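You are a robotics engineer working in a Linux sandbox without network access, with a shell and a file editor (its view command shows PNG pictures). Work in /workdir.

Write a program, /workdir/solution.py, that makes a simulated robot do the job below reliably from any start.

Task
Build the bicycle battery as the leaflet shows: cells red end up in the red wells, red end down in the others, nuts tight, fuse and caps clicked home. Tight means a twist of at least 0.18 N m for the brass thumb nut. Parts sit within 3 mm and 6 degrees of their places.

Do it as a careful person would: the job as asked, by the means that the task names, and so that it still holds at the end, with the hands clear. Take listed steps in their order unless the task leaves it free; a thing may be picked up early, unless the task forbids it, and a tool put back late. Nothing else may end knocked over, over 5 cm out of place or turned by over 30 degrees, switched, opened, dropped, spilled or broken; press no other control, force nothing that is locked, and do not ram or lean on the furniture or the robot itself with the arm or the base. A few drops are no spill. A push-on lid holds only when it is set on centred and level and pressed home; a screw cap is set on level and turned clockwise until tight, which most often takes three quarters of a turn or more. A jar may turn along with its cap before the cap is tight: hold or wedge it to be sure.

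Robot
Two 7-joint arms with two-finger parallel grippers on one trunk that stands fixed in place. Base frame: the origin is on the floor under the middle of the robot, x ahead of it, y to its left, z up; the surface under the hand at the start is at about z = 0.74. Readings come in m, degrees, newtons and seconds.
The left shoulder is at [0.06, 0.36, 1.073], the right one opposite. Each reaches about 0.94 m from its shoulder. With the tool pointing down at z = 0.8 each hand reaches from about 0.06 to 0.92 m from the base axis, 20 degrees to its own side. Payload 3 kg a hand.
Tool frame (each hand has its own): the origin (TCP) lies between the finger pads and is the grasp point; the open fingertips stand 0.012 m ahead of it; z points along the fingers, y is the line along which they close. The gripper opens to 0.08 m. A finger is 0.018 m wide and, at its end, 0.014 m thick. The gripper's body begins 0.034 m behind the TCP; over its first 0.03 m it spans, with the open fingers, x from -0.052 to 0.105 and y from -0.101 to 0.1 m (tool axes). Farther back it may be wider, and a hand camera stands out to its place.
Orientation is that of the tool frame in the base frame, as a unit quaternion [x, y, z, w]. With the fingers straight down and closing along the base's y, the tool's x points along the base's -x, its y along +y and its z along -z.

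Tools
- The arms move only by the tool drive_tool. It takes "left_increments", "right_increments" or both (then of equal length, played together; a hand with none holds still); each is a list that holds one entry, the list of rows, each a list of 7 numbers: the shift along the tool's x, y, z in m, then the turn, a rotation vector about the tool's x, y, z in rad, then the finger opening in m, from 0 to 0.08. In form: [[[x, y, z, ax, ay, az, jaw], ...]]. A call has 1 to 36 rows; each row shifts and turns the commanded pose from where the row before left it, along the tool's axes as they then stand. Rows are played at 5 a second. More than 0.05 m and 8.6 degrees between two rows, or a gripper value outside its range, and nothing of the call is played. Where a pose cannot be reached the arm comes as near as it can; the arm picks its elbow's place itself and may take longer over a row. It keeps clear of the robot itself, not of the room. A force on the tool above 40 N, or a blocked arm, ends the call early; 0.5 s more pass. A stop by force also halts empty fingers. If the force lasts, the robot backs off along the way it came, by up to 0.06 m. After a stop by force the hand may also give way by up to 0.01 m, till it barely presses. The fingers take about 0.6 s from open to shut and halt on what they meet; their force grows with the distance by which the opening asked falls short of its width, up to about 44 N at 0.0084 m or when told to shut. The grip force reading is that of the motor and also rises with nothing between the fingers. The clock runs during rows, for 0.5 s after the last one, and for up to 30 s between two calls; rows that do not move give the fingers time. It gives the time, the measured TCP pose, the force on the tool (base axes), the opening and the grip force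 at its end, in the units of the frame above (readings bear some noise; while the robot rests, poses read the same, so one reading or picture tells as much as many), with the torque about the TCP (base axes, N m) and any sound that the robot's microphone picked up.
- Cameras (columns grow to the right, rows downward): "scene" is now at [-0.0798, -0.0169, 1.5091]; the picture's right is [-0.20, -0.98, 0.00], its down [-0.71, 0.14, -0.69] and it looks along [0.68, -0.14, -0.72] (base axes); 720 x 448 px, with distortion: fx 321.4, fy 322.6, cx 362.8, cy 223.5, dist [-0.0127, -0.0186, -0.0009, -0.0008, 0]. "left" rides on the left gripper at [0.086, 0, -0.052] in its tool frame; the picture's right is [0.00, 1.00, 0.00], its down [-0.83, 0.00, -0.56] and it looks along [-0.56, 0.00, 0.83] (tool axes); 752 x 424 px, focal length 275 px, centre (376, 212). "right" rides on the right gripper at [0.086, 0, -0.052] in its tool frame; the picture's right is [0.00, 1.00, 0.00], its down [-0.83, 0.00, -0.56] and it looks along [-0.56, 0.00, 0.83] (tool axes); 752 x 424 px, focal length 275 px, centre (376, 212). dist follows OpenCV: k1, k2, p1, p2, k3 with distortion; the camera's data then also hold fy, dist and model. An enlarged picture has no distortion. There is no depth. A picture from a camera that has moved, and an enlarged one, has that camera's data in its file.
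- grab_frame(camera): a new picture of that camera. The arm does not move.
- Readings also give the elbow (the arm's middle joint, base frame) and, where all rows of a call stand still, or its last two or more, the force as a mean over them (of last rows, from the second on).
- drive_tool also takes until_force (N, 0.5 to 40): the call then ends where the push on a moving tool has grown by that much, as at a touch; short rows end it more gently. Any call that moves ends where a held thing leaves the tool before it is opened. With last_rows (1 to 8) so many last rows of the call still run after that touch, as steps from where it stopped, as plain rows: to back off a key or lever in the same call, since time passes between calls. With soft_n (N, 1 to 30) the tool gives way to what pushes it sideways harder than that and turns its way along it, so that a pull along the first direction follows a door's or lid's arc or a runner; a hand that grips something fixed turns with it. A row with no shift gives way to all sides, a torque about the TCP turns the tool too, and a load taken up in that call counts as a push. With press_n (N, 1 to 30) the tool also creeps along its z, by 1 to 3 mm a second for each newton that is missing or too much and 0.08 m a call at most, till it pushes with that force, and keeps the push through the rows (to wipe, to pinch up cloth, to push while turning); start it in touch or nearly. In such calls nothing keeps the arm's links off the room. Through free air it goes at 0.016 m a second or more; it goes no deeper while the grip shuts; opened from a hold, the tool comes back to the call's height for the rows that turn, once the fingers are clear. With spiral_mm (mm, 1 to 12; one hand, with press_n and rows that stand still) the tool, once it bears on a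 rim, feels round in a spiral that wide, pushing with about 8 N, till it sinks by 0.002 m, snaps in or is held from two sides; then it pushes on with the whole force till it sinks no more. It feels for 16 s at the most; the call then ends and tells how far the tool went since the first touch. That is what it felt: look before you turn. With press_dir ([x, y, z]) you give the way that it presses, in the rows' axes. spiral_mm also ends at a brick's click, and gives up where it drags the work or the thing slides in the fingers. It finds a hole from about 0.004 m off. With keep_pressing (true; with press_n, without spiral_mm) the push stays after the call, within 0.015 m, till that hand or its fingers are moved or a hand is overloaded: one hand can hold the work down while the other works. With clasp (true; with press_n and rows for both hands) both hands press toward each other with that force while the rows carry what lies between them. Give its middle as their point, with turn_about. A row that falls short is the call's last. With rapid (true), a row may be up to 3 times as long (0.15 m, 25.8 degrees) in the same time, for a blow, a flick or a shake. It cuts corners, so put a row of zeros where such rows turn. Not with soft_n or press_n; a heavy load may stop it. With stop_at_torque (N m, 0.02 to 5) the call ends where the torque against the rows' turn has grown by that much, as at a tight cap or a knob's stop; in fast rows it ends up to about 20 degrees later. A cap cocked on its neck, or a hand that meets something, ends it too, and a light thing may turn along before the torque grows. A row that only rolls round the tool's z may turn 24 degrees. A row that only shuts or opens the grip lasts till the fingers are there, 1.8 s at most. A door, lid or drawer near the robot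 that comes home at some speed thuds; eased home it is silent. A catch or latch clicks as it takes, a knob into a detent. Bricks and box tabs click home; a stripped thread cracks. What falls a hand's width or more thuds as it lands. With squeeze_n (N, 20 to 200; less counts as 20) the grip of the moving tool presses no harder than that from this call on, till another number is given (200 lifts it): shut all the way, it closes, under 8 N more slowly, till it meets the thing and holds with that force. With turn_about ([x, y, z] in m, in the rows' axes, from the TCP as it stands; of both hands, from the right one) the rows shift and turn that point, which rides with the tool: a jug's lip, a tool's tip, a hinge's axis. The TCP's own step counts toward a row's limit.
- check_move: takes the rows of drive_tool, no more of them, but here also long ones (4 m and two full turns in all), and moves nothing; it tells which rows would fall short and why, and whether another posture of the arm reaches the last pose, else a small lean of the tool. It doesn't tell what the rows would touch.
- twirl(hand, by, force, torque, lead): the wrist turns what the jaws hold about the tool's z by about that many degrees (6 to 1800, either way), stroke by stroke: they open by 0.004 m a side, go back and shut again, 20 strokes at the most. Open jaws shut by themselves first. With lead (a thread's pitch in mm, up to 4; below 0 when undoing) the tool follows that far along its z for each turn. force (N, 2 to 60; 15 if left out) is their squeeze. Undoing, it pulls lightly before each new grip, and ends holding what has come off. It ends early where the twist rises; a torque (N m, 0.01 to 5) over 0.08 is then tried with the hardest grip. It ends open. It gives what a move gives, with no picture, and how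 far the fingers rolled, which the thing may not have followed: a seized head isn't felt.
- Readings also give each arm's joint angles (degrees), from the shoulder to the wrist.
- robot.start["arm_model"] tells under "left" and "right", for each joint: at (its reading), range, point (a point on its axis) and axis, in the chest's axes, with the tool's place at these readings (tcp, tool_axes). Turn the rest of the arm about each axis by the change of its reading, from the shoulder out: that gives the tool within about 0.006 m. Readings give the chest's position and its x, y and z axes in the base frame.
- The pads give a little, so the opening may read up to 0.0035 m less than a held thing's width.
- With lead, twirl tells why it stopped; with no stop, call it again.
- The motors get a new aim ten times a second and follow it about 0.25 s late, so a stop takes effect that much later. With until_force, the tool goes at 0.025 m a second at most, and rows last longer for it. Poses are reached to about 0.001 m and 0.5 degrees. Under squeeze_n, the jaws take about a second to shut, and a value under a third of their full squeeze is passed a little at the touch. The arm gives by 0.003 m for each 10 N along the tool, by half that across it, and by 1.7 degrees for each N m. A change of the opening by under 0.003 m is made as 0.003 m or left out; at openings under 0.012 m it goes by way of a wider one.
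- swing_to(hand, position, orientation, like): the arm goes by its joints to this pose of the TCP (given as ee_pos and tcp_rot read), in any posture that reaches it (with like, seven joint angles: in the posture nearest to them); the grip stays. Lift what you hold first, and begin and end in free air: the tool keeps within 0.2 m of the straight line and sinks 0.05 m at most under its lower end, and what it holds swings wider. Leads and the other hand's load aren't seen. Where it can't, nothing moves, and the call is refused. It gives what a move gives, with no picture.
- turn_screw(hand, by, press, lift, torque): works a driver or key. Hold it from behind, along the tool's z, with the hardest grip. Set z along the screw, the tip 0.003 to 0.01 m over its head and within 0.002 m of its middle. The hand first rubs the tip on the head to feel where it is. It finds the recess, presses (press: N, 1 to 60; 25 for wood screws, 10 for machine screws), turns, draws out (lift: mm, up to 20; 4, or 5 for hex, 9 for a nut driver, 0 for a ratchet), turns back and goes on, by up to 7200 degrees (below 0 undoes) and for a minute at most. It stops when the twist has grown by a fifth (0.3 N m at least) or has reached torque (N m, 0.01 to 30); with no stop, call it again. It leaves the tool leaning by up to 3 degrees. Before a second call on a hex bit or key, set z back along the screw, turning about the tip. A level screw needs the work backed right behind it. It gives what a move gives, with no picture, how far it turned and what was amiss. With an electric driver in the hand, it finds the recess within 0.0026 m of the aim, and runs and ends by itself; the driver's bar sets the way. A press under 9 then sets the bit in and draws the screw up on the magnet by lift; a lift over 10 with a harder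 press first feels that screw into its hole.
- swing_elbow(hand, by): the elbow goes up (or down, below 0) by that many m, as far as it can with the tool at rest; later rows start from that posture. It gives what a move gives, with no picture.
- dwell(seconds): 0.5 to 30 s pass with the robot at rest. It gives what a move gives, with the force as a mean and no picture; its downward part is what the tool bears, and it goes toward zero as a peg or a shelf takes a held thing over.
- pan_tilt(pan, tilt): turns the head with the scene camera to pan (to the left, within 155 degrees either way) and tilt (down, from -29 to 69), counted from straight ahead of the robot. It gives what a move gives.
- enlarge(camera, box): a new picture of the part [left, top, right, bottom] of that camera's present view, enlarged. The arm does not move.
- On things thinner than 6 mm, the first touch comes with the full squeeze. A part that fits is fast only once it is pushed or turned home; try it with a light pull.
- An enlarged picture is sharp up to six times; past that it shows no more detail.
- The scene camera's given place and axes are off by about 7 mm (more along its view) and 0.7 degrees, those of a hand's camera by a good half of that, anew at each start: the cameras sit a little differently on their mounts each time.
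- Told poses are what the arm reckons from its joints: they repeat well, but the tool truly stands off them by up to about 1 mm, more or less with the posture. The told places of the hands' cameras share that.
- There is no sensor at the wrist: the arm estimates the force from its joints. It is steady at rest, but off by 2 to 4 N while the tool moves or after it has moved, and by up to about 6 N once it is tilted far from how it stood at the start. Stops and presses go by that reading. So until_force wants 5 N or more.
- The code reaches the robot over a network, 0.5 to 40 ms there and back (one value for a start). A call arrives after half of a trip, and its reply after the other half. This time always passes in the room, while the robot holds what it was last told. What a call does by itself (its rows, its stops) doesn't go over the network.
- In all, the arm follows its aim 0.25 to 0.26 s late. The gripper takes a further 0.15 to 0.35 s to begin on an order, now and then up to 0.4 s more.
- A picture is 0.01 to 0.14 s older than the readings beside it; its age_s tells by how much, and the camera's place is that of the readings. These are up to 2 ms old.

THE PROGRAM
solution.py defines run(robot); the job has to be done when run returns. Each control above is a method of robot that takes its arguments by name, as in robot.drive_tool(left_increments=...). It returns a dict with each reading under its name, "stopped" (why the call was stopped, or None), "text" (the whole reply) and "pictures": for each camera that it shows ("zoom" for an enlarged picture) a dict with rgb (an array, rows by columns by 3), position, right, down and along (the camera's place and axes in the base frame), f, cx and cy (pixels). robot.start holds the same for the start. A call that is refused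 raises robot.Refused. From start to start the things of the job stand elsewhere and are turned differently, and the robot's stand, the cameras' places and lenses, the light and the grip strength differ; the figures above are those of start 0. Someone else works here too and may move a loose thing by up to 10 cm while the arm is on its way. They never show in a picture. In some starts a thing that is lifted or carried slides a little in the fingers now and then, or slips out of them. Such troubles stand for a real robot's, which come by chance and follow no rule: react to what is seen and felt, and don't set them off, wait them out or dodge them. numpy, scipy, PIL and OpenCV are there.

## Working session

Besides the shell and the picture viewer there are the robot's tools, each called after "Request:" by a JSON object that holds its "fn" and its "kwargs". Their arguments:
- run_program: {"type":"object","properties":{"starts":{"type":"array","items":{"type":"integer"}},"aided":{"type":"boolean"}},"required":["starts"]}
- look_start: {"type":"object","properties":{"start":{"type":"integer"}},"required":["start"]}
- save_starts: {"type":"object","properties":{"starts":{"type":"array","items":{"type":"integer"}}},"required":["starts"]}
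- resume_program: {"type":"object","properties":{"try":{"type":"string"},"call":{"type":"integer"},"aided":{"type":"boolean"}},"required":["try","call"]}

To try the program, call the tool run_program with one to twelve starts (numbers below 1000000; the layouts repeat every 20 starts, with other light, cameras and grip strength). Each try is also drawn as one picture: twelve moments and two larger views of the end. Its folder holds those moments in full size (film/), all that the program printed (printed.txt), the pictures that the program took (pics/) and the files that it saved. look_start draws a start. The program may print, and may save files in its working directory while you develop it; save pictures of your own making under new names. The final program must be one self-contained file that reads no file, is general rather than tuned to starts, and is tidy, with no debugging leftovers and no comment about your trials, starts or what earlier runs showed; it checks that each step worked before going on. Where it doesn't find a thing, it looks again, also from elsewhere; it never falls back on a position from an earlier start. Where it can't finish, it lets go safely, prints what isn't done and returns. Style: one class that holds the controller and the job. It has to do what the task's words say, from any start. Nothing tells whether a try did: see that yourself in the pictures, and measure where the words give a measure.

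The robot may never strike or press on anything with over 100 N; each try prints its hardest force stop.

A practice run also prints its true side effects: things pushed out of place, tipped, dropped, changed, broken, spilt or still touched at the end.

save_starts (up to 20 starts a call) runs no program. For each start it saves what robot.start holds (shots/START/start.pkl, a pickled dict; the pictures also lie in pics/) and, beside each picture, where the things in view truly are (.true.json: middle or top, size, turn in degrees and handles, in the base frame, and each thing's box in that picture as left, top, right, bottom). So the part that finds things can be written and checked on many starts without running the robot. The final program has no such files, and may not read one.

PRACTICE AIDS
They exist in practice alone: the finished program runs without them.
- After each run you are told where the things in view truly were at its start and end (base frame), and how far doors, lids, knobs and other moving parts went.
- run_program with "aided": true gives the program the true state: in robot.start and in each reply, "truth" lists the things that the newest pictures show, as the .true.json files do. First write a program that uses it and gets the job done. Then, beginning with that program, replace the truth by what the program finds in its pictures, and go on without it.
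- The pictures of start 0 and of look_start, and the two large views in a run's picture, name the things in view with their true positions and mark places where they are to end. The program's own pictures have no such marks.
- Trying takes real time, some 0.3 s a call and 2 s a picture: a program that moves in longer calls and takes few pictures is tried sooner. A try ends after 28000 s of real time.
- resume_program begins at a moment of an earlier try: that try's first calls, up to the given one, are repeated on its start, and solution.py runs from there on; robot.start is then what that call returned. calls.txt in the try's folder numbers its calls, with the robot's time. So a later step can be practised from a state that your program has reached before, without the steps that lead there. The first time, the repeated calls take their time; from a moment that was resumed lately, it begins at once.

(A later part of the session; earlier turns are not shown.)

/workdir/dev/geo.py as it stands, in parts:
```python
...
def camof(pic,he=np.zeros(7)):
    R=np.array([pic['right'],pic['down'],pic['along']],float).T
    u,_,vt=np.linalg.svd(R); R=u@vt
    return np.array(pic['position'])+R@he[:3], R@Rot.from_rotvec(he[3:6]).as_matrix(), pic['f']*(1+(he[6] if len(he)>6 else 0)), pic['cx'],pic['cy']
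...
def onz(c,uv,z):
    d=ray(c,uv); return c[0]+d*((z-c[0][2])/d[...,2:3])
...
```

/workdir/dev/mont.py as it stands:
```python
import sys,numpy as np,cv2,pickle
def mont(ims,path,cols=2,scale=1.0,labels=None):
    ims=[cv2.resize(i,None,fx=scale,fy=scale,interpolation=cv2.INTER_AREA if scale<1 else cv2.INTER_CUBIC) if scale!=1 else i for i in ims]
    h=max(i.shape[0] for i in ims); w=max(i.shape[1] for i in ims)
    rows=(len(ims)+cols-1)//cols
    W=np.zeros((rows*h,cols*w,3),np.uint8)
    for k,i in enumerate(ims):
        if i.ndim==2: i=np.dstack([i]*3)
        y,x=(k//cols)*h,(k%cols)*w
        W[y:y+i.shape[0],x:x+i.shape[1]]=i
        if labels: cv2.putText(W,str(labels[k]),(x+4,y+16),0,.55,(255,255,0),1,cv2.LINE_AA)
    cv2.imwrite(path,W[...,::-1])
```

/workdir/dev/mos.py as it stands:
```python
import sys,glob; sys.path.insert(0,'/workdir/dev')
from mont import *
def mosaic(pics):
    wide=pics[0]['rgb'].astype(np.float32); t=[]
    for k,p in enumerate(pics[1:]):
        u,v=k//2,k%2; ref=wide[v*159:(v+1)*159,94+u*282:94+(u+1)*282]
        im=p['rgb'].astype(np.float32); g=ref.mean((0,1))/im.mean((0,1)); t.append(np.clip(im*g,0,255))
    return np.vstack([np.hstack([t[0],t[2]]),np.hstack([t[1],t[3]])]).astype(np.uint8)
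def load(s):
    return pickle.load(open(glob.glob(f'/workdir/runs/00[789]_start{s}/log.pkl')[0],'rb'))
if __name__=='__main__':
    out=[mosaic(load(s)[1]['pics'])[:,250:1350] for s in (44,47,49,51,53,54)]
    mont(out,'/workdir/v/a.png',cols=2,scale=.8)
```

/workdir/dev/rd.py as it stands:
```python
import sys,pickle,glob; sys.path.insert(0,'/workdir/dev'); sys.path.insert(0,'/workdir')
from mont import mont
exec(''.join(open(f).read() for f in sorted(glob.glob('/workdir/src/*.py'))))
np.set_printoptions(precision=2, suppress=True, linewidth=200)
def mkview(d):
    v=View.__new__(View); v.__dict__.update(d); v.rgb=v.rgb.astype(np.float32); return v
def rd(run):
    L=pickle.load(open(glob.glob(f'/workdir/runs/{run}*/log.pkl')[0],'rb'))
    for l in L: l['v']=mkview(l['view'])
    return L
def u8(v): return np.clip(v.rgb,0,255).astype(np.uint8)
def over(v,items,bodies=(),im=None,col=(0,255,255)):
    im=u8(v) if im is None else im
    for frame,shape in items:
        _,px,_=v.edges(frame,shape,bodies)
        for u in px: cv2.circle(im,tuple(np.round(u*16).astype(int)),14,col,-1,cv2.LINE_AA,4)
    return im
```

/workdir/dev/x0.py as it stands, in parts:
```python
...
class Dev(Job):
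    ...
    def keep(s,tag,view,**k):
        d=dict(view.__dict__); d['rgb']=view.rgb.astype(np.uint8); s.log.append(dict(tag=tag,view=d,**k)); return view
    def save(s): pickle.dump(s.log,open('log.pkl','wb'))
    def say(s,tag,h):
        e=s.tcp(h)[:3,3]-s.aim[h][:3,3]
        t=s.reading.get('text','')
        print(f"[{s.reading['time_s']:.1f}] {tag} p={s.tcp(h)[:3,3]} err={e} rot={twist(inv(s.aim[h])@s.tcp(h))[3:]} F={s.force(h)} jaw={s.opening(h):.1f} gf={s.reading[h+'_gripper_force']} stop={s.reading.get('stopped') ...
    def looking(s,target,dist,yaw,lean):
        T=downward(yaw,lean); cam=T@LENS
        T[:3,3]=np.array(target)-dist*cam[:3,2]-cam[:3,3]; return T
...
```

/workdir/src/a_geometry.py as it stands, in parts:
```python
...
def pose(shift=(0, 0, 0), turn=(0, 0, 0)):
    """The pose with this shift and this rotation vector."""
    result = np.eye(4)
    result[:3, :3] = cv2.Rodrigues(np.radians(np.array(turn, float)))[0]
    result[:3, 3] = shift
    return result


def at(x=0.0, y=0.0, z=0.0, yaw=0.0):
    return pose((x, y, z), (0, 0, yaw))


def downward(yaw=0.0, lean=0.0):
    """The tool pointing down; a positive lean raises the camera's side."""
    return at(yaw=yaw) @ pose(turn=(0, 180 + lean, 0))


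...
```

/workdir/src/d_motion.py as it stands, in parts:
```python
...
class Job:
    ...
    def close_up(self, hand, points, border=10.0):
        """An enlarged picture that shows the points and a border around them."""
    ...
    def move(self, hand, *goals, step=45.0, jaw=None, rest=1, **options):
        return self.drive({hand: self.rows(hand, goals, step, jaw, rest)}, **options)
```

View /workdir/v/a.png

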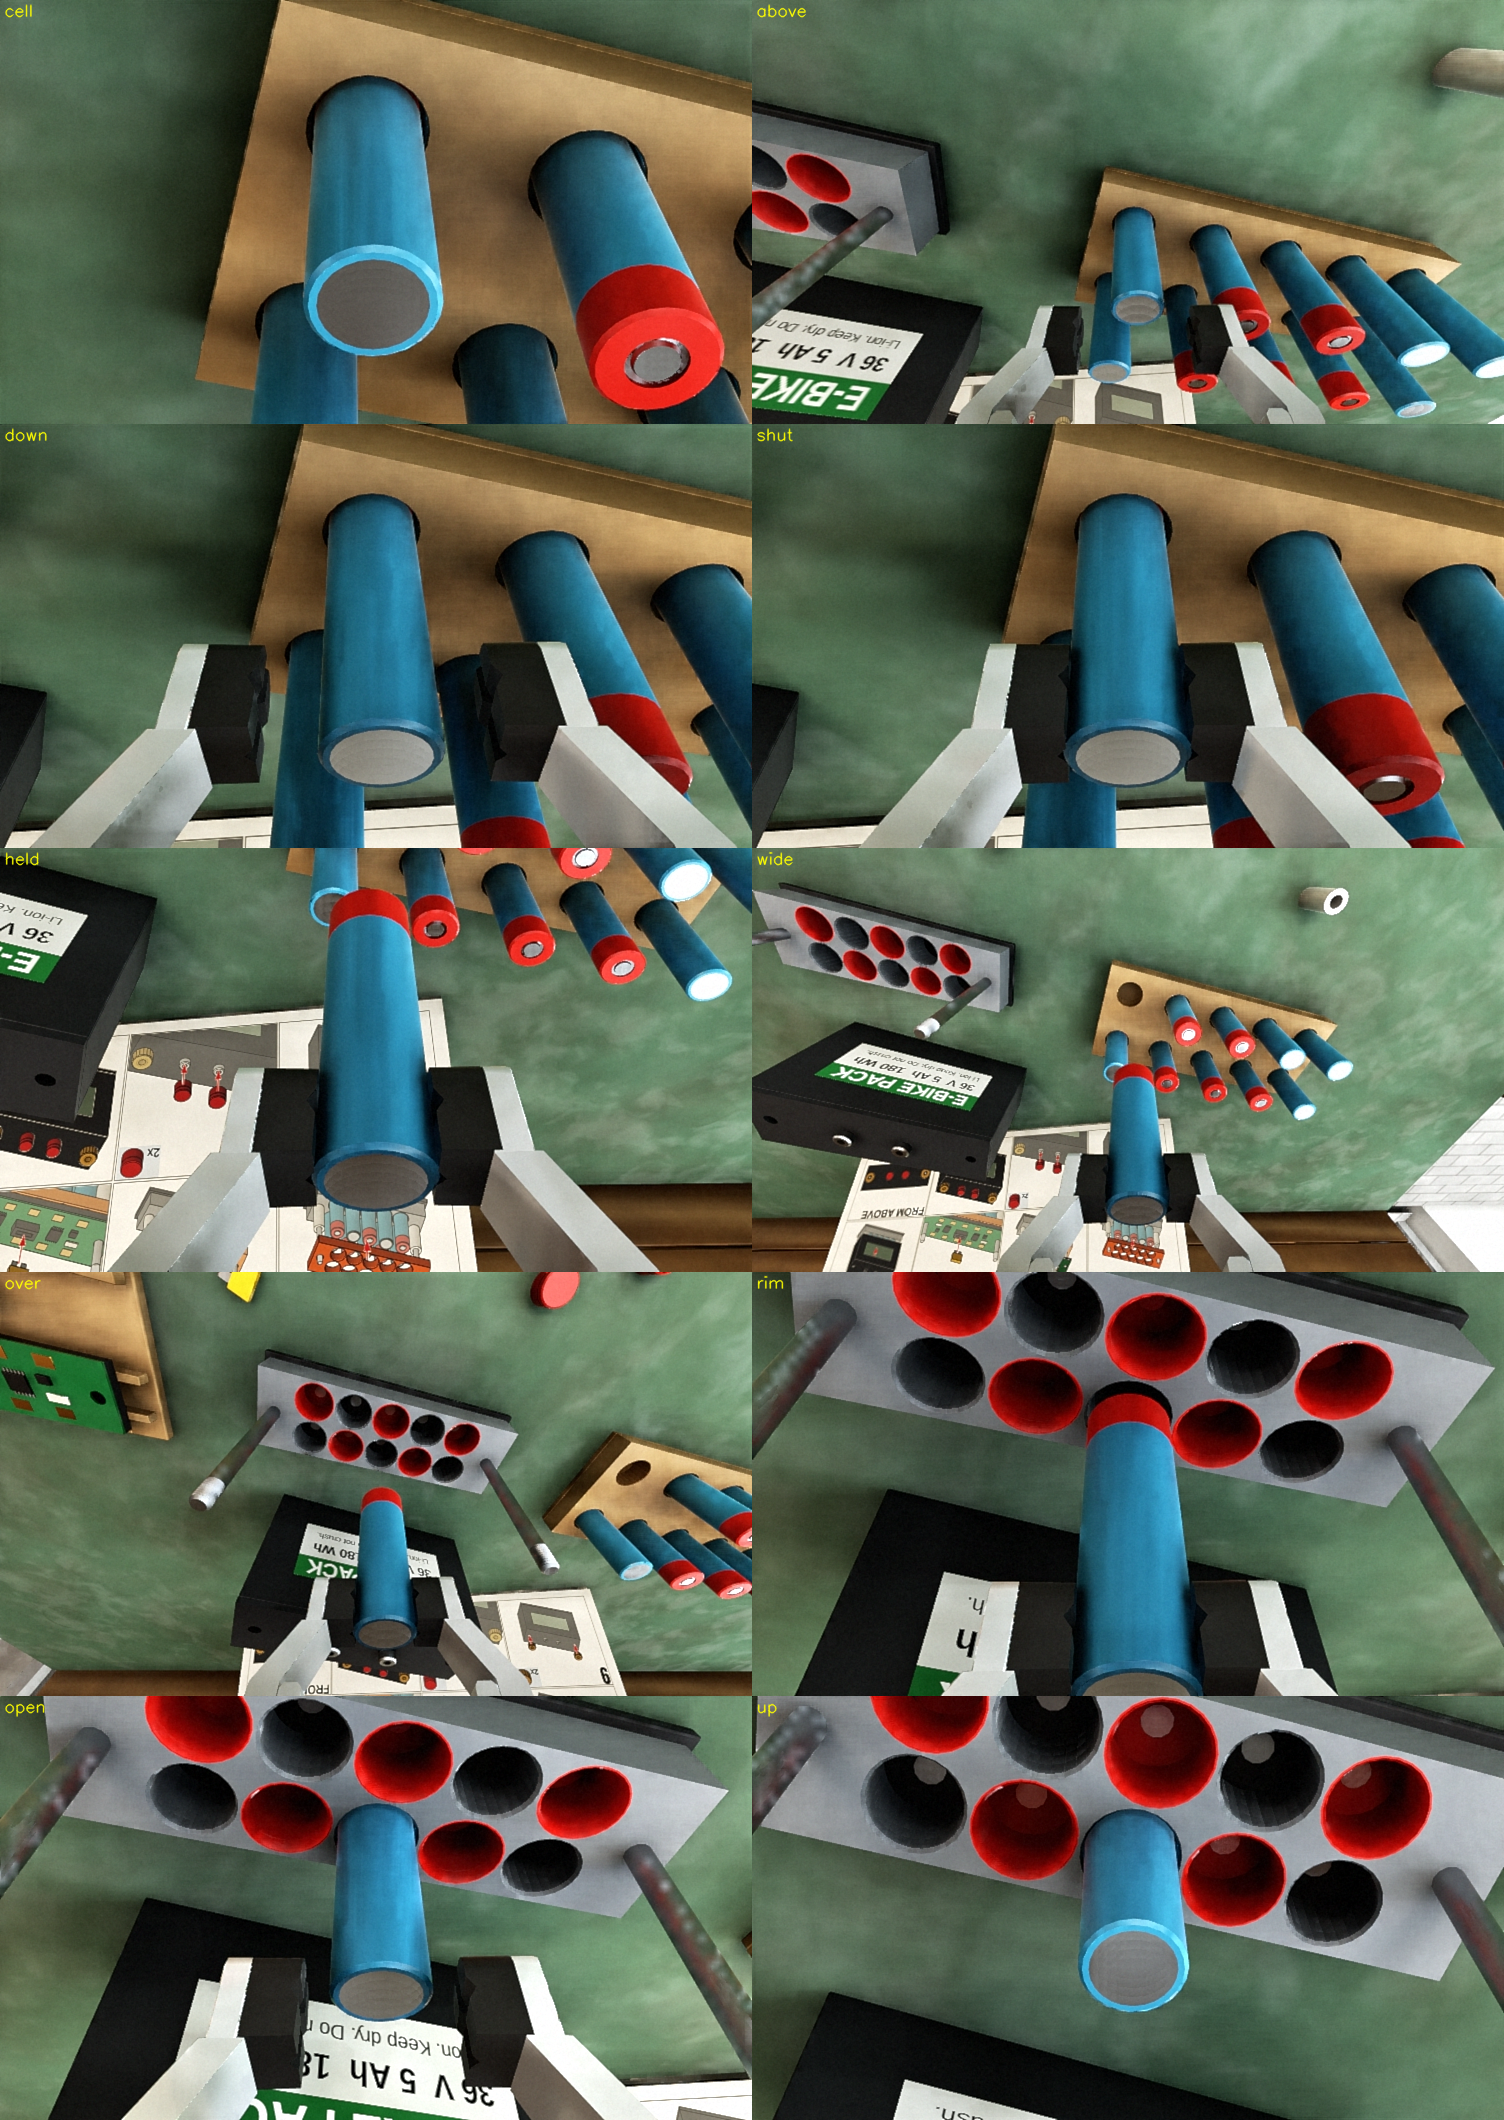

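```bash
cd /workdir; python3 - <<'E'
exec(open('/workdir/dev/rd.py').read())
from mos import load
from geo import camof,onz
p=load(40)[1]['pics'][1]; c=camof(p)
for n,uv,z in (('nut1',(1156,1095),.752),('nut2',(1131,1203),.752),('cap1',(1002,1212),.754),('cap2',(931,1233),.754),('fuse',(697,1226),.745),('block',(777,1170),.755),('sp',(874,1076),.776),('tray',(485,1225),.75)):
    print(n,onz(c,(uv[0],uv[1]-848),z)*1000)
E
cat >> dev/x0.py <<'E'
M0=pose((-2.58,-3.,-2.96),(.3,.2,.37)); B0=at(638.08,-198.56,740,-105.24)
E
cat > dev/x2.py <<'E'
def run(robot):
    s=Dev(robot); h='right'; s.mount[h]=M0
    s.move('left',at(400,520,1150)@downward(0))
    for tag,c,half,dist,views in (
        ('fuse',(537,-287,743),14,125,((0,34),(90,5),(170,-8),(40,-15))),
        ('block',(494,-222,750),30,150,((0,20),(90,-5))),
        ('cap',(541,-106,747),14,125,((0,34),(90,0),(20,-20))),
        ('nut',(434,69,746),16,125,((0,34),(120,0),(20,-20))),
        ('spacer',(418,-150,758),20,135,((0,34),(120,0),(20,-15))),
        ('cell',(685,40,795),25,130,((0,25),(90,15),(20,-5))),
        ('stud',(657,-127,850),14,125,((0,25),(90,0),(20,-20))),
        ('cover',(766,-217,846),40,150,((0,25),(90,0),(20,-10))),
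        ('board',(593,-454,768),30,140,((0,30),(90,0),(20,-15))),
        ):
        c=np.array(c,float)
        if tag in('fuse','block','cap','nut','spacer'): c=np.array(dict(fuse=(537,-287,743),block=(494,-222,750),cap=(541,-106,747),nut=(434,69,746),spacer=(449,-154,758))[tag],float)
        first=True
        for yaw,lean in views:
            T=s.looking(c,dist,yaw,lean)
            up=T.copy(); up[2,3]=930; cur=s.aim[h].copy(); cur[2,3]=max(930,cur[2,3])
            ok=s.move(h,cur,up,T); s.say(tag,h)
            s.keep(tag,s.close_up(h,c[None],half))
    s.save()
E
```

```text
nut1 [457.9856  48.703  752.    ]
nut2 [532.9102  39.7347 752.    ]
cap1 [539.5425 -56.3611 754.    ]
cap2 [ 554.7775 -108.298   754.    ]
fuse [ 549.734  -284.2524  745.    ]
block [ 509.9952 -224.107   755.    ]
sp [ 450.2191 -158.6283  776.    ]
tray [ 549.2563 -443.718   750.    ]
```

```bash
cd /workdir; sed -i "s/dict(fuse=.*\[tag\]/dict(fuse=(547,-281,743),block=(507,-220,750),cap=(552,-105,747),nut=(455,52,746),spacer=(449,-154,758))[tag]/" dev/x2.py; ./mk dev/x0.py dev/x2.py
```

```text
(no output)
```

Request:
{"fn": "run_program", "kwargs": {"starts": [0]}}

```text
start 0: the program ran to its end; ended at 66 s after 56 calls; force stops 3, the hardest at 129 N; side effects: none; picture: runs/011_start0/film.png
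truly, at the start (base frame, m): battery base middle [0.638, -0.197, 0.801], turned -105.0 degrees; lithium cell middle [0.685, 0.04, 0.78], turned -105.0 degrees; lithium cell middle [0.721, 0.173, 0.78], turned -105.0 degrees; lithium cell middle [0.746, 0.071, 0.78], turned -105.0 degrees; lithium cell middle [0.709, 0.129, 0.78], turned -105.0 degrees; lithium cell middle [0.734, 0.027, 0.78], turned -105.0 degrees; lithium cell middle [0.769, 0.16, 0.78], turned -105.0 degrees; lithium cell middle [0.697, 0.084, 0.78], turned -105.0 degrees; lithium cell middle [0.722, -0.017, 0.78], turned -105.0 degrees; lithium cell middle [0.757, 0.116, 0.78], turned -105.0 degrees; lithium cell middle [0.673, -0.004, 0.78], turned -105.0 degrees; cell holder middle [0.473, -0.425, 0.759], turned -13.0 degrees; contact board middle [0.593, -0.453, 0.765], turned -104.0 degrees; battery cover middle [0.766, -0.216, 0.797], turned 70.0 degrees; spacer tube middle [0.599, 0.143, 0.758], turned -121.0 degrees; spacer tube middle [0.449, -0.153, 0.758], turned -1.0 degrees
truly, at the end (base frame, m): battery base middle [0.639, -0.198, 0.801], turned -106.0 degrees; lithium cell middle [0.685, 0.04, 0.78], turned -105.0 degrees; lithium cell middle [0.721, 0.173, 0.78], turned -105.0 degrees; lithium cell middle [0.746, 0.071, 0.78], turned -105.0 degrees; lithium cell middle [0.709, 0.129, 0.78], turned -105.0 degrees; lithium cell middle [0.734, 0.027, 0.78], turned -105.0 degrees; lithium cell middle [0.769, 0.16, 0.78], turned -105.0 degrees; lithium cell middle [0.697, 0.084, 0.78], turned -105.0 degrees; lithium cell middle [0.722, -0.017, 0.78], turned -105.0 degrees; lithium cell middle [0.757, 0.116, 0.78], turned -105.0 degrees; lithium cell middle [0.673, -0.004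, 0.78], turned -105.0 degrees; cell holder middle [0.473, -0.425, 0.759], turned -13.0 degrees; contact board middle [0.593, -0.453, 0.765], turned -104.0 degrees; battery cover middle [0.766, -0.216, 0.797], turned 70.0 degrees; spacer tube middle [0.599, 0.143, 0.758], turned -121.0 degrees; spacer tube middle [0.449, -0.153, 0.758], turned -1.0 degrees
measured one snd=None
[38.5] cap p=[552.3 -89.6 799.5] err=[ 0.3  -0.7   0.88] rot=[-0.81 -0.49 -0.  ] F=[ 0.6 -0.7 -0.1] jaw=79.9 gf=0.1 stop=None snd=None
[49.4] cap p=[ 551.1 -106.6  835.4] err=[0. 0. 0.] rot=[-0. -0. -0.] F=[-0.9 -0.3  0.2] jaw=79.9 gf=0.0 stop=None snd=None
[50.5] nut p=[ 550.9 -108.   868. ] err=[0. 0. 0.] rot=[-0.  0. -0.] F=[-0.7 -0.1  0.8] jaw=79.9 gf=0.0 stop=None snd=None
[51.5] nut p=[ 550.5 -107.7  899.8] err=[0. 0. 0.] rot=[ 0. -0.  0.] F=[-1.4 -0.7  0.9] jaw=79.9 gf=0.1 stop=None snd=None
[52.4] nut p=[ 549.4 -107.8  930.1] err=[0. 0. 0.] rot=[-0.  0. -0.] F=[ 0.  -0.5  0.3] jaw=79.9 gf=0.2 stop=None snd=None
[53.4] spacer p=[ 549.4 -107.7  929.9] err=[0. 0. 0.] rot=[-0.  0. -0.] F=[-0.2 -0.4  0.3] jaw=79.9 gf=0.1 stop=None snd=None
[54.3] spacer p=[ 549.4 -107.7  929.9] err=[0. 0. 0.] rot=[-0.  0. -0.] F=[-0.1 -0.4  0.2] jaw=79.9 gf=0.0 stop=None snd=None
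[55.2] spacer p=[ 549.3 -107.7  929.9] err=[0. 0. 0.] rot=[-0.  0. -0.] F=[-0.2 -0.4  0.4] jaw=79.9 gf=0.1 stop=None snd=None
[56.1] cell p=[ 549.4 -107.7  929.9] err=[0. 0. 0.] rot=[-0.  0. -0.] F=[-0.1 -0.4  0.2] jaw=79.9 gf=0.0 stop=None snd=None
[57.1] cell p=[ 549.4 -107.7  929.9] err=[0. 0. 0.] rot=[-0.  0. -0.] F=[-0.2 -0.3  0.2] jaw=79.9 gf=0.0 stop=None snd=None
[58.0] cell p=[ 549.3 -107.7  929.9] err=[0. 0. 0.] rot=[-0.  0. -0.] F=[-0.1 -0.5  0.2] jaw=79.9 gf=0.0 stop=None snd=None
[58.9] stud p=[ 549.4 -107.7  929.9] err=[0. 0. 0.] rot=[-0.  0. -0.] F=[-0.1 -0.4  0.2] jaw=79.9 gf=0.1 stop=None snd=None
[59.9] stud p=[ 549.3 -107.7  929.9] err=[0. 0. 0.] rot=[-0.  0. -0.] F=[-0.1 -0.4  0.2] jaw=79.9 gf=0.1 stop=None snd=None
[60.8] stud p=[ 549.2 -107.7  929.7] err=[0. 0. 0.] rot=[0. 0. 0.] F=[ 0.1 -0.5  0.5] jaw=79.9 gf=0.0 stop=None snd=None
[61.7] cover p=[ 549.1 -108.   931.1] err=[0. 0. 0.] rot=[0. 0. 0.] F=[-0.2 -0.5  0.1] jaw=79.9 gf=0.1 stop=None snd=None
[62.7] cover p=[ 549.4 -107.8  930.2] err=[0. 0. 0.] rot=[0. 0. 0.] F=[-0.2 -0.7 -0.6] jaw=79.9 gf=0.1 stop=None snd=None
[63.6] cover p=[ 549.3 -107.8  930.3] err=[0. 0. 0.] rot=[0. 0. 0.] F=[-0.3 -0.6 -0.5] jaw=79.9 gf=0.1 stop=None snd=None
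[64.5] board p=[ 549.3 -107.8  930.2] err=[0. 0. 0.] rot=[0. 0. 0.] F=[-0.2 -0.6 -0.5] jaw=79.9 gf=0.0 stop=None snd=None
[65.5] board p=[ 549.3 -107.8  930.3] err=[0. 0. 0.] rot=[0. 0. 0.] F=[-0.1 -0.7 -0.5] jaw=79.9 gf=0.1 stop=None snd=None
[66.4] board p=[ 549.3 -107.8  930.2] err=[0. 0. 0.] rot=[0. 0. 0.] F=[-0.3 -0.7 -0.5] jaw=79.9 gf=0.1 stop=None snd=None
```

```bash
cd /workdir; grep -c . runs/011_start0/printed.txt; grep -v 'stop=None' runs/011_start0/printed.txt; python3 - <<'E'
exec(open('/workdir/dev/rd.py').read())
L=rd('011')
mont([u8(l['v']) for l in L[:15]],'v/a.png',labels=[l['tag'] for l in L],cols=3,scale=.75)
mont([u8(l['v']) for l in L[15:]],'v/b.png',labels=[l['tag'] for l in L[15:]],cols=3,scale=.75)
E
```

```text
27
[5.5] fuse p=[ 597.7 -282.3  840.7] err=[0. 0. 0.] rot=[ 0. -0.  0.] F=[-2.7 -1.4  1.2] jaw=79.9 gf=0.0 stop=stopped in row 10 (right hand): the force on the tool passed its limit at 129 N (the readings are from after the stop); the commanded pose is now the measured one snd=None
[10.2] fuse p=[ 549.7 -260.8  827.7] err=[0. 0. 0.] rot=[-0. -0.  0.] F=[-0.3  0.2 -0.7] jaw=79.9 gf=0.1 stop=stopped in row 21 (right hand): the force on the tool passed its limit at 118 N (the readings are from after the stop); the commanded pose is now the measured one snd=None
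[33.5] cap p=[ 593.9 -105.2  805.1] err=[0. 0. 0.] rot=[ 0. -0.  0.] F=[-1.6 -1.   0.8] jaw=79.9 gf=0.1 stop=stopped in row 24 (right hand): the force on the tool passed its limit at 96 N (the readings are from after the stop); the commanded pose is now the measured one snd=None
```

View /workdir/v/a.png

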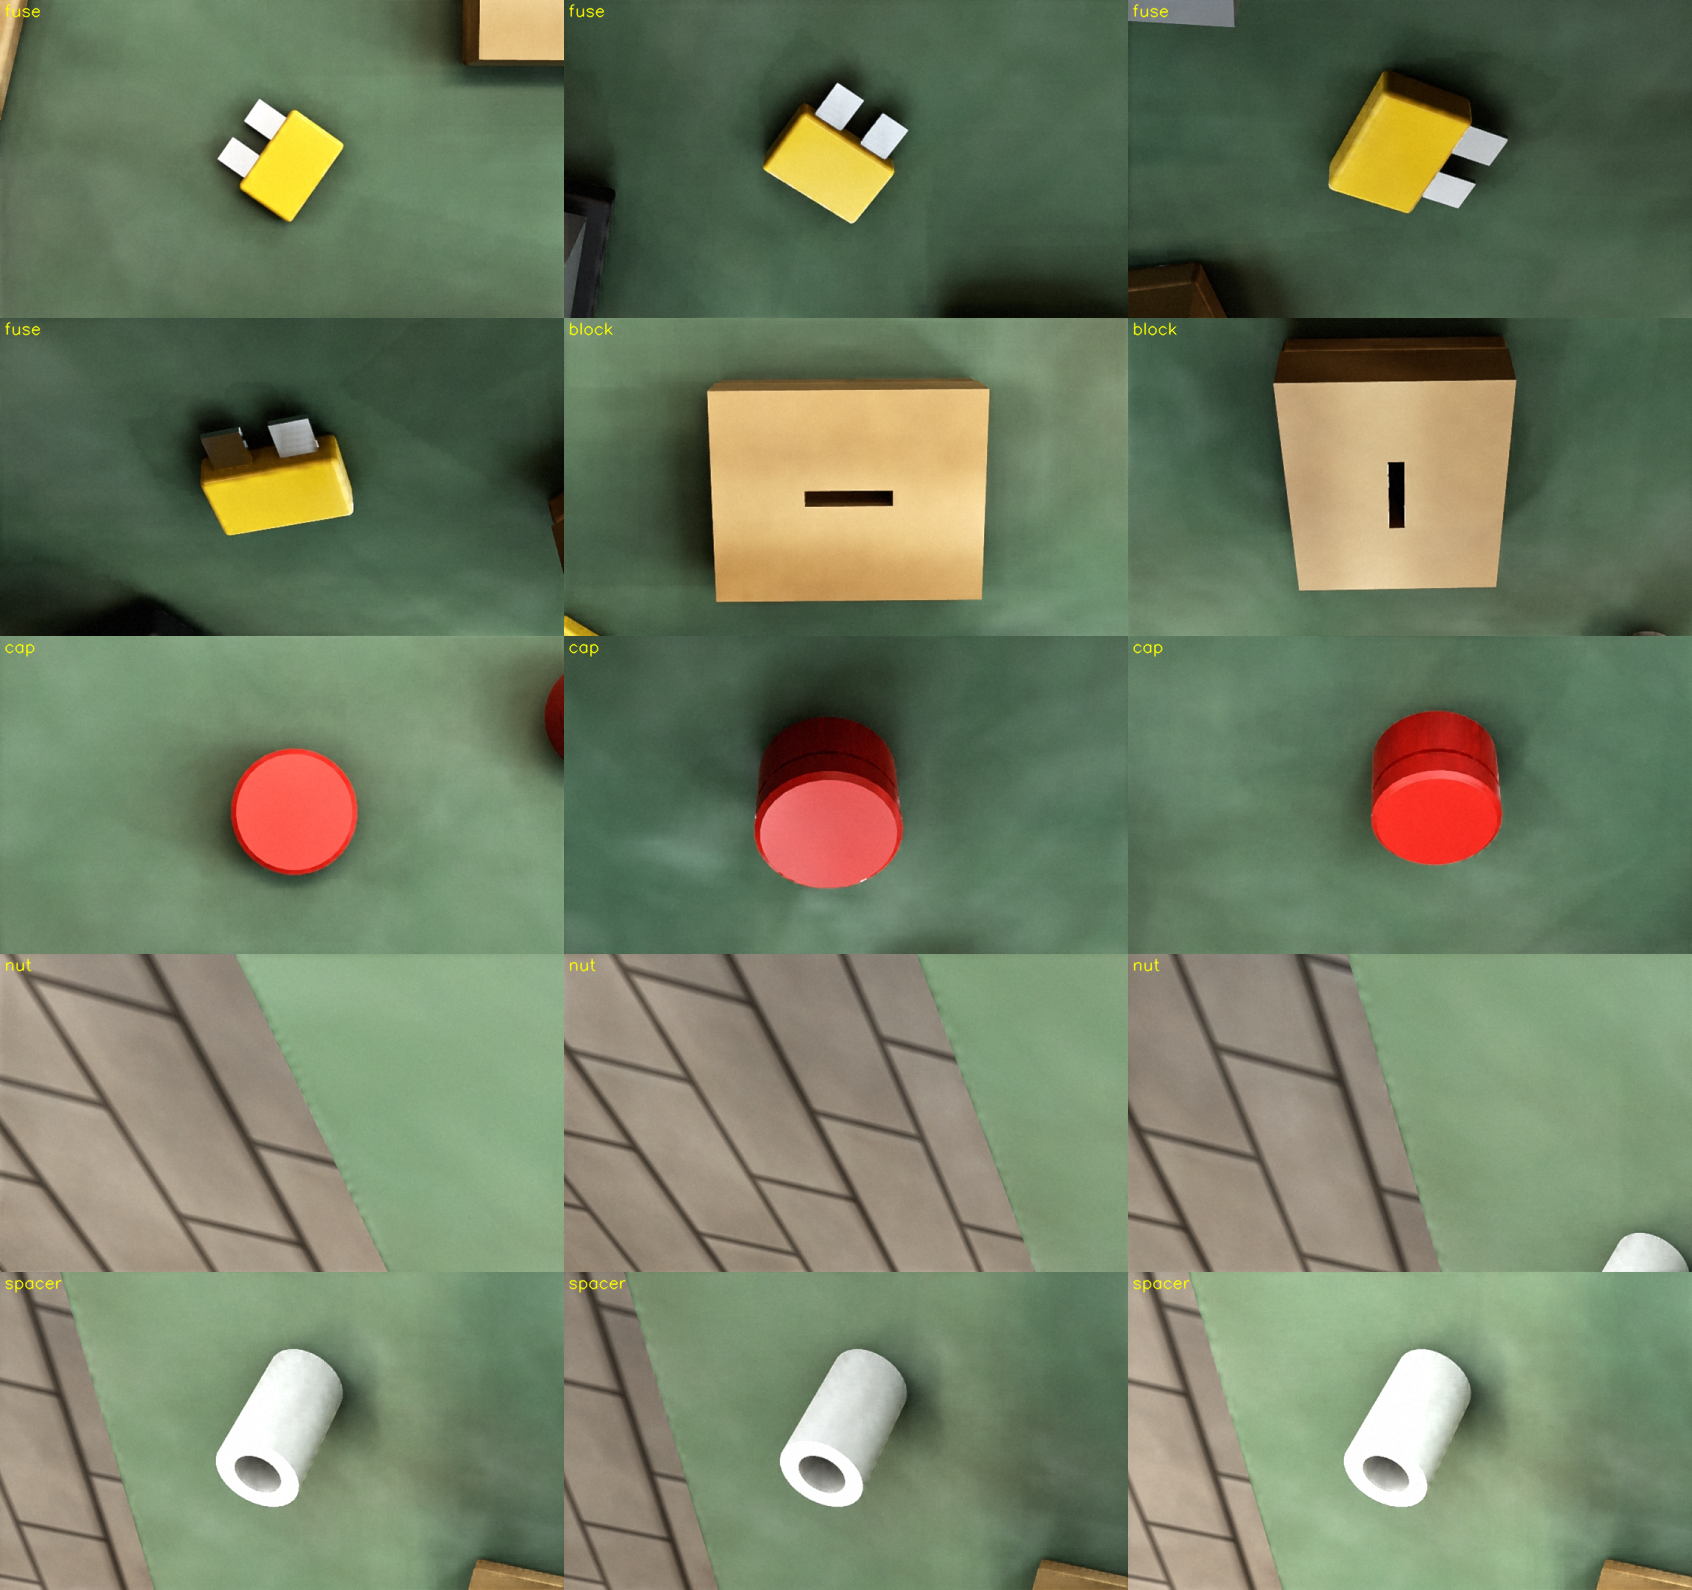

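View /workdir/v/b.png

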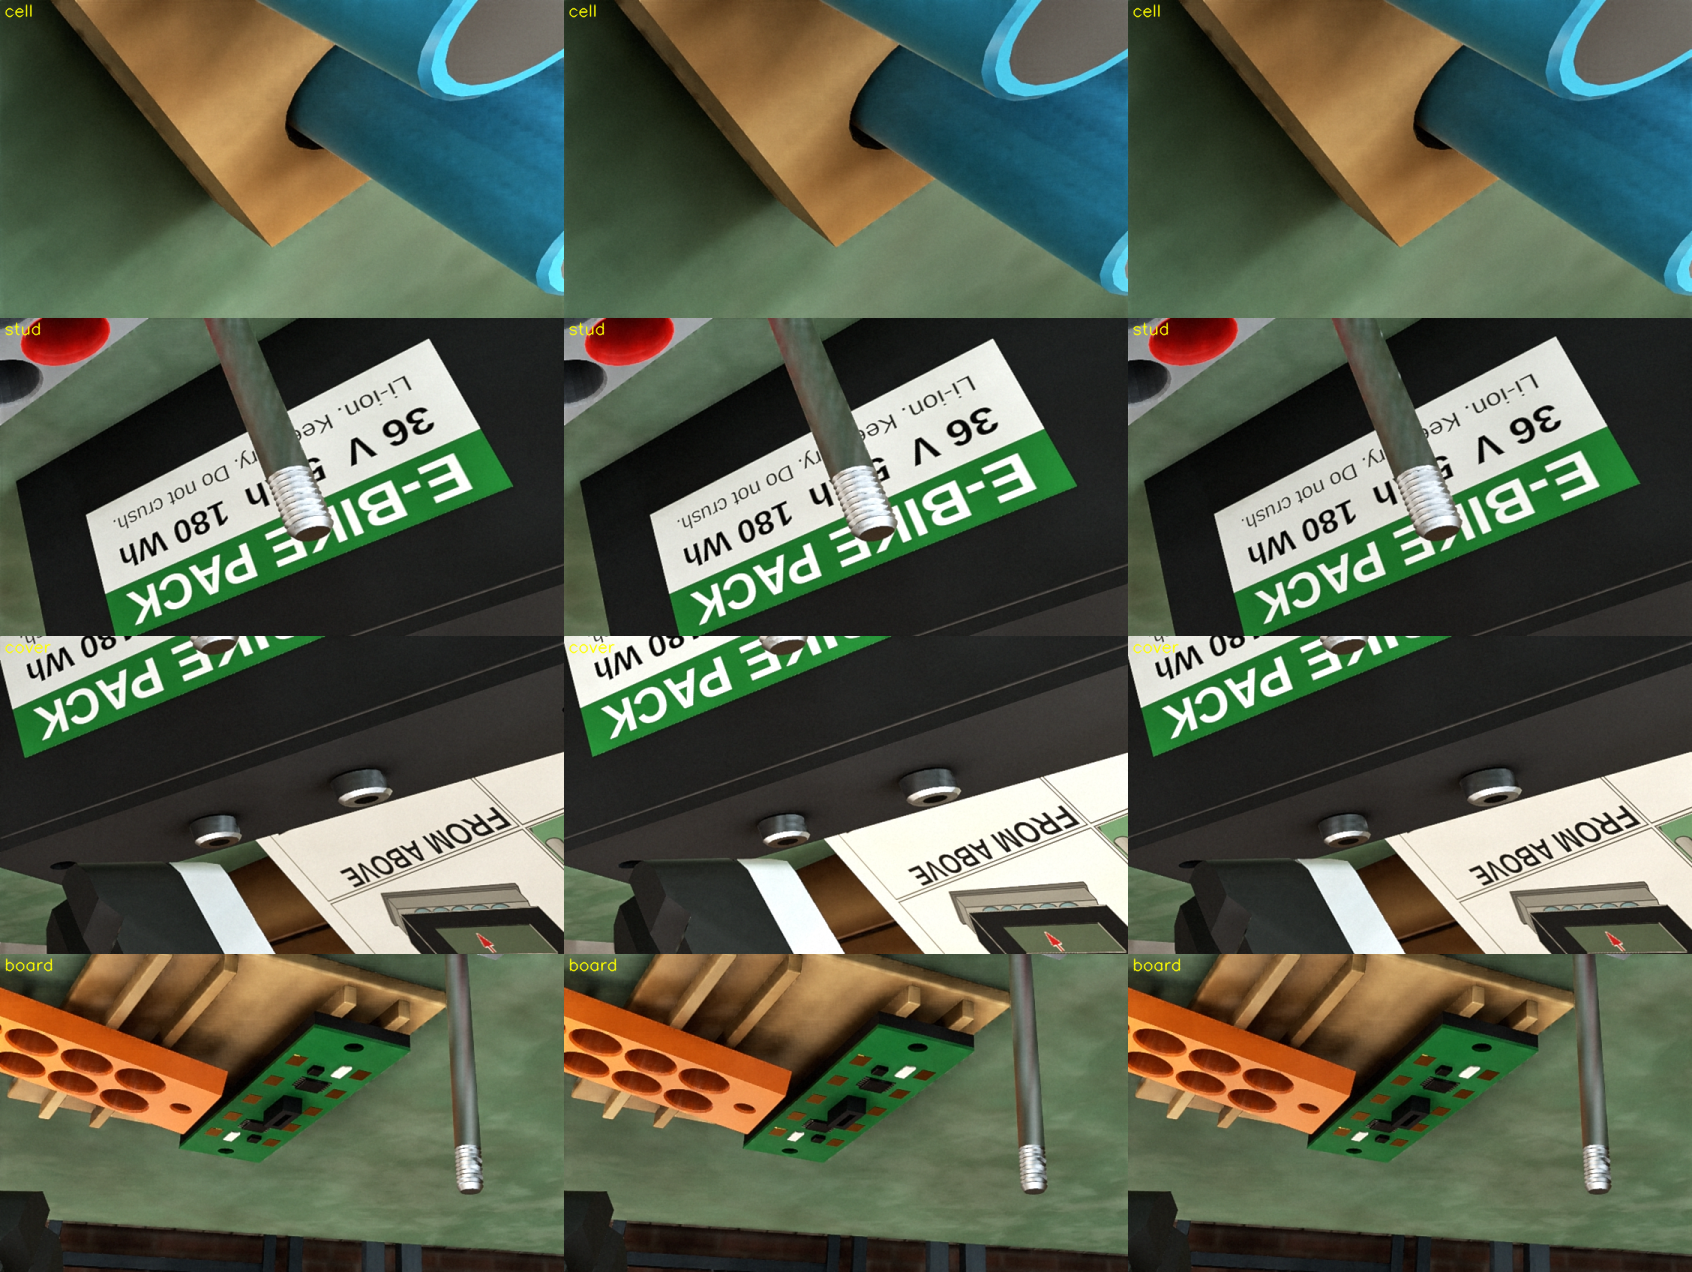

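```bash
cd /workdir; cut -c1-420 runs/011_start0/calls.txt | sed -n '15,30p'; head -10 runs/011_start0/printed.txt | cut -c1-150; ls runs/011_start0 runs/011_start0/pics | head -30
```

```text
15 33.6 s enlarge
16 38.5 s drive_tool
17 38.5 s enlarge
18 46.2 s drive_tool
19 49.4 s drive_tool
20 49.4 s enlarge
21 50.5 s drive_tool
22 50.5 s enlarge
23 51.5 s drive_tool
24 51.5 s enlarge
25 52.4 s drive_tool
26 52.4 s enlarge
27 53.4 s drive_tool
28 53.4 s enlarge
29 54.3 s drive_tool
30 54.3 s enlarge
[5.5] fuse p=[ 597.7 -282.3  840.7] err=[0. 0. 0.] rot=[ 0. -0.  0.] F=[-2.7 -1.4  1.2] jaw=79.9 gf=0.0 stop=stopped in row 10 (right hand): the force
[10.2] fuse p=[ 549.7 -260.8  827.7] err=[0. 0. 0.] rot=[-0. -0.  0.] F=[-0.3  0.2 -0.7] jaw=79.9 gf=0.1 stop=stopped in row 21 (right hand): the forc
[14.5] fuse p=[ 537.5 -279.8  796.3] err=[-0.87 -0.32 -0.06] rot=[-0.16 -0.62  0.25] F=[-0.4  0.6 -0.3] jaw=79.9 gf=0.1 stop=None snd=None
[19.8] fuse p=[ 548.3 -279.7  797.6] err=[-0.38 -0.11  0.57] rot=[-0.34  0.56  0.22] F=[-0.9 -0.8 -0.1] jaw=79.9 gf=0.1 stop=None snd=None
[23.6] block p=[ 534.  -220.5  817.6] err=[ 0.26 -0.5   0.34] rot=[-0.06  0.73  0.34] F=[-1.1 -1.2  0.2] jaw=79.9 gf=0.0 stop=None snd=None
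[28.3] block p=[ 506.7 -223.9  823. ] err=[-0.3   0.29  0.74] rot=[-0.72  0.22  0.27] F=[-1.2 -1.4  0.7] jaw=79.9 gf=0.0 stop=None snd=None
[33.5] cap p=[ 593.9 -105.2  805.1] err=[0. 0. 0.] rot=[ 0. -0.  0.] F=[-1.6 -1.   0.8] jaw=79.9 gf=0.1 stop=stopped in row 24 (right hand): the force
[38.5] cap p=[552.3 -89.6 799.5] err=[ 0.3  -0.7   0.88] rot=[-0.81 -0.49 -0.  ] F=[ 0.6 -0.7 -0.1] jaw=79.9 gf=0.1 stop=None snd=None
[49.4] cap p=[ 551.1 -106.6  835.4] err=[0. 0. 0.] rot=[-0. -0. -0.] F=[-0.9 -0.3  0.2] jaw=79.9 gf=0.0 stop=None snd=None
[50.5] nut p=[ 550.9 -108.   868. ] err=[0. 0. 0.] rot=[-0.  0. -0.] F=[-0.7 -0.1  0.8] jaw=79.9 gf=0.0 stop=None snd=None
runs/011_start0:
calls.txt
film
film.png
log.pkl
pics
printed.txt
solution.py

runs/011_start0/pics:
000_left.json
000_left.png
000_right.json
000_right.png
000_scene.json
000_scene.png
004_zoom.json
004_zoom.png
006_zoom.json
006_zoom.png
009_zoom.json
009_zoom.png
012_zoom.json
012_zoom.png
014_zoom.json
014_zoom.png
017_zoom.json
017_zoom.png
020_zoom.json
020_zoom.png
```

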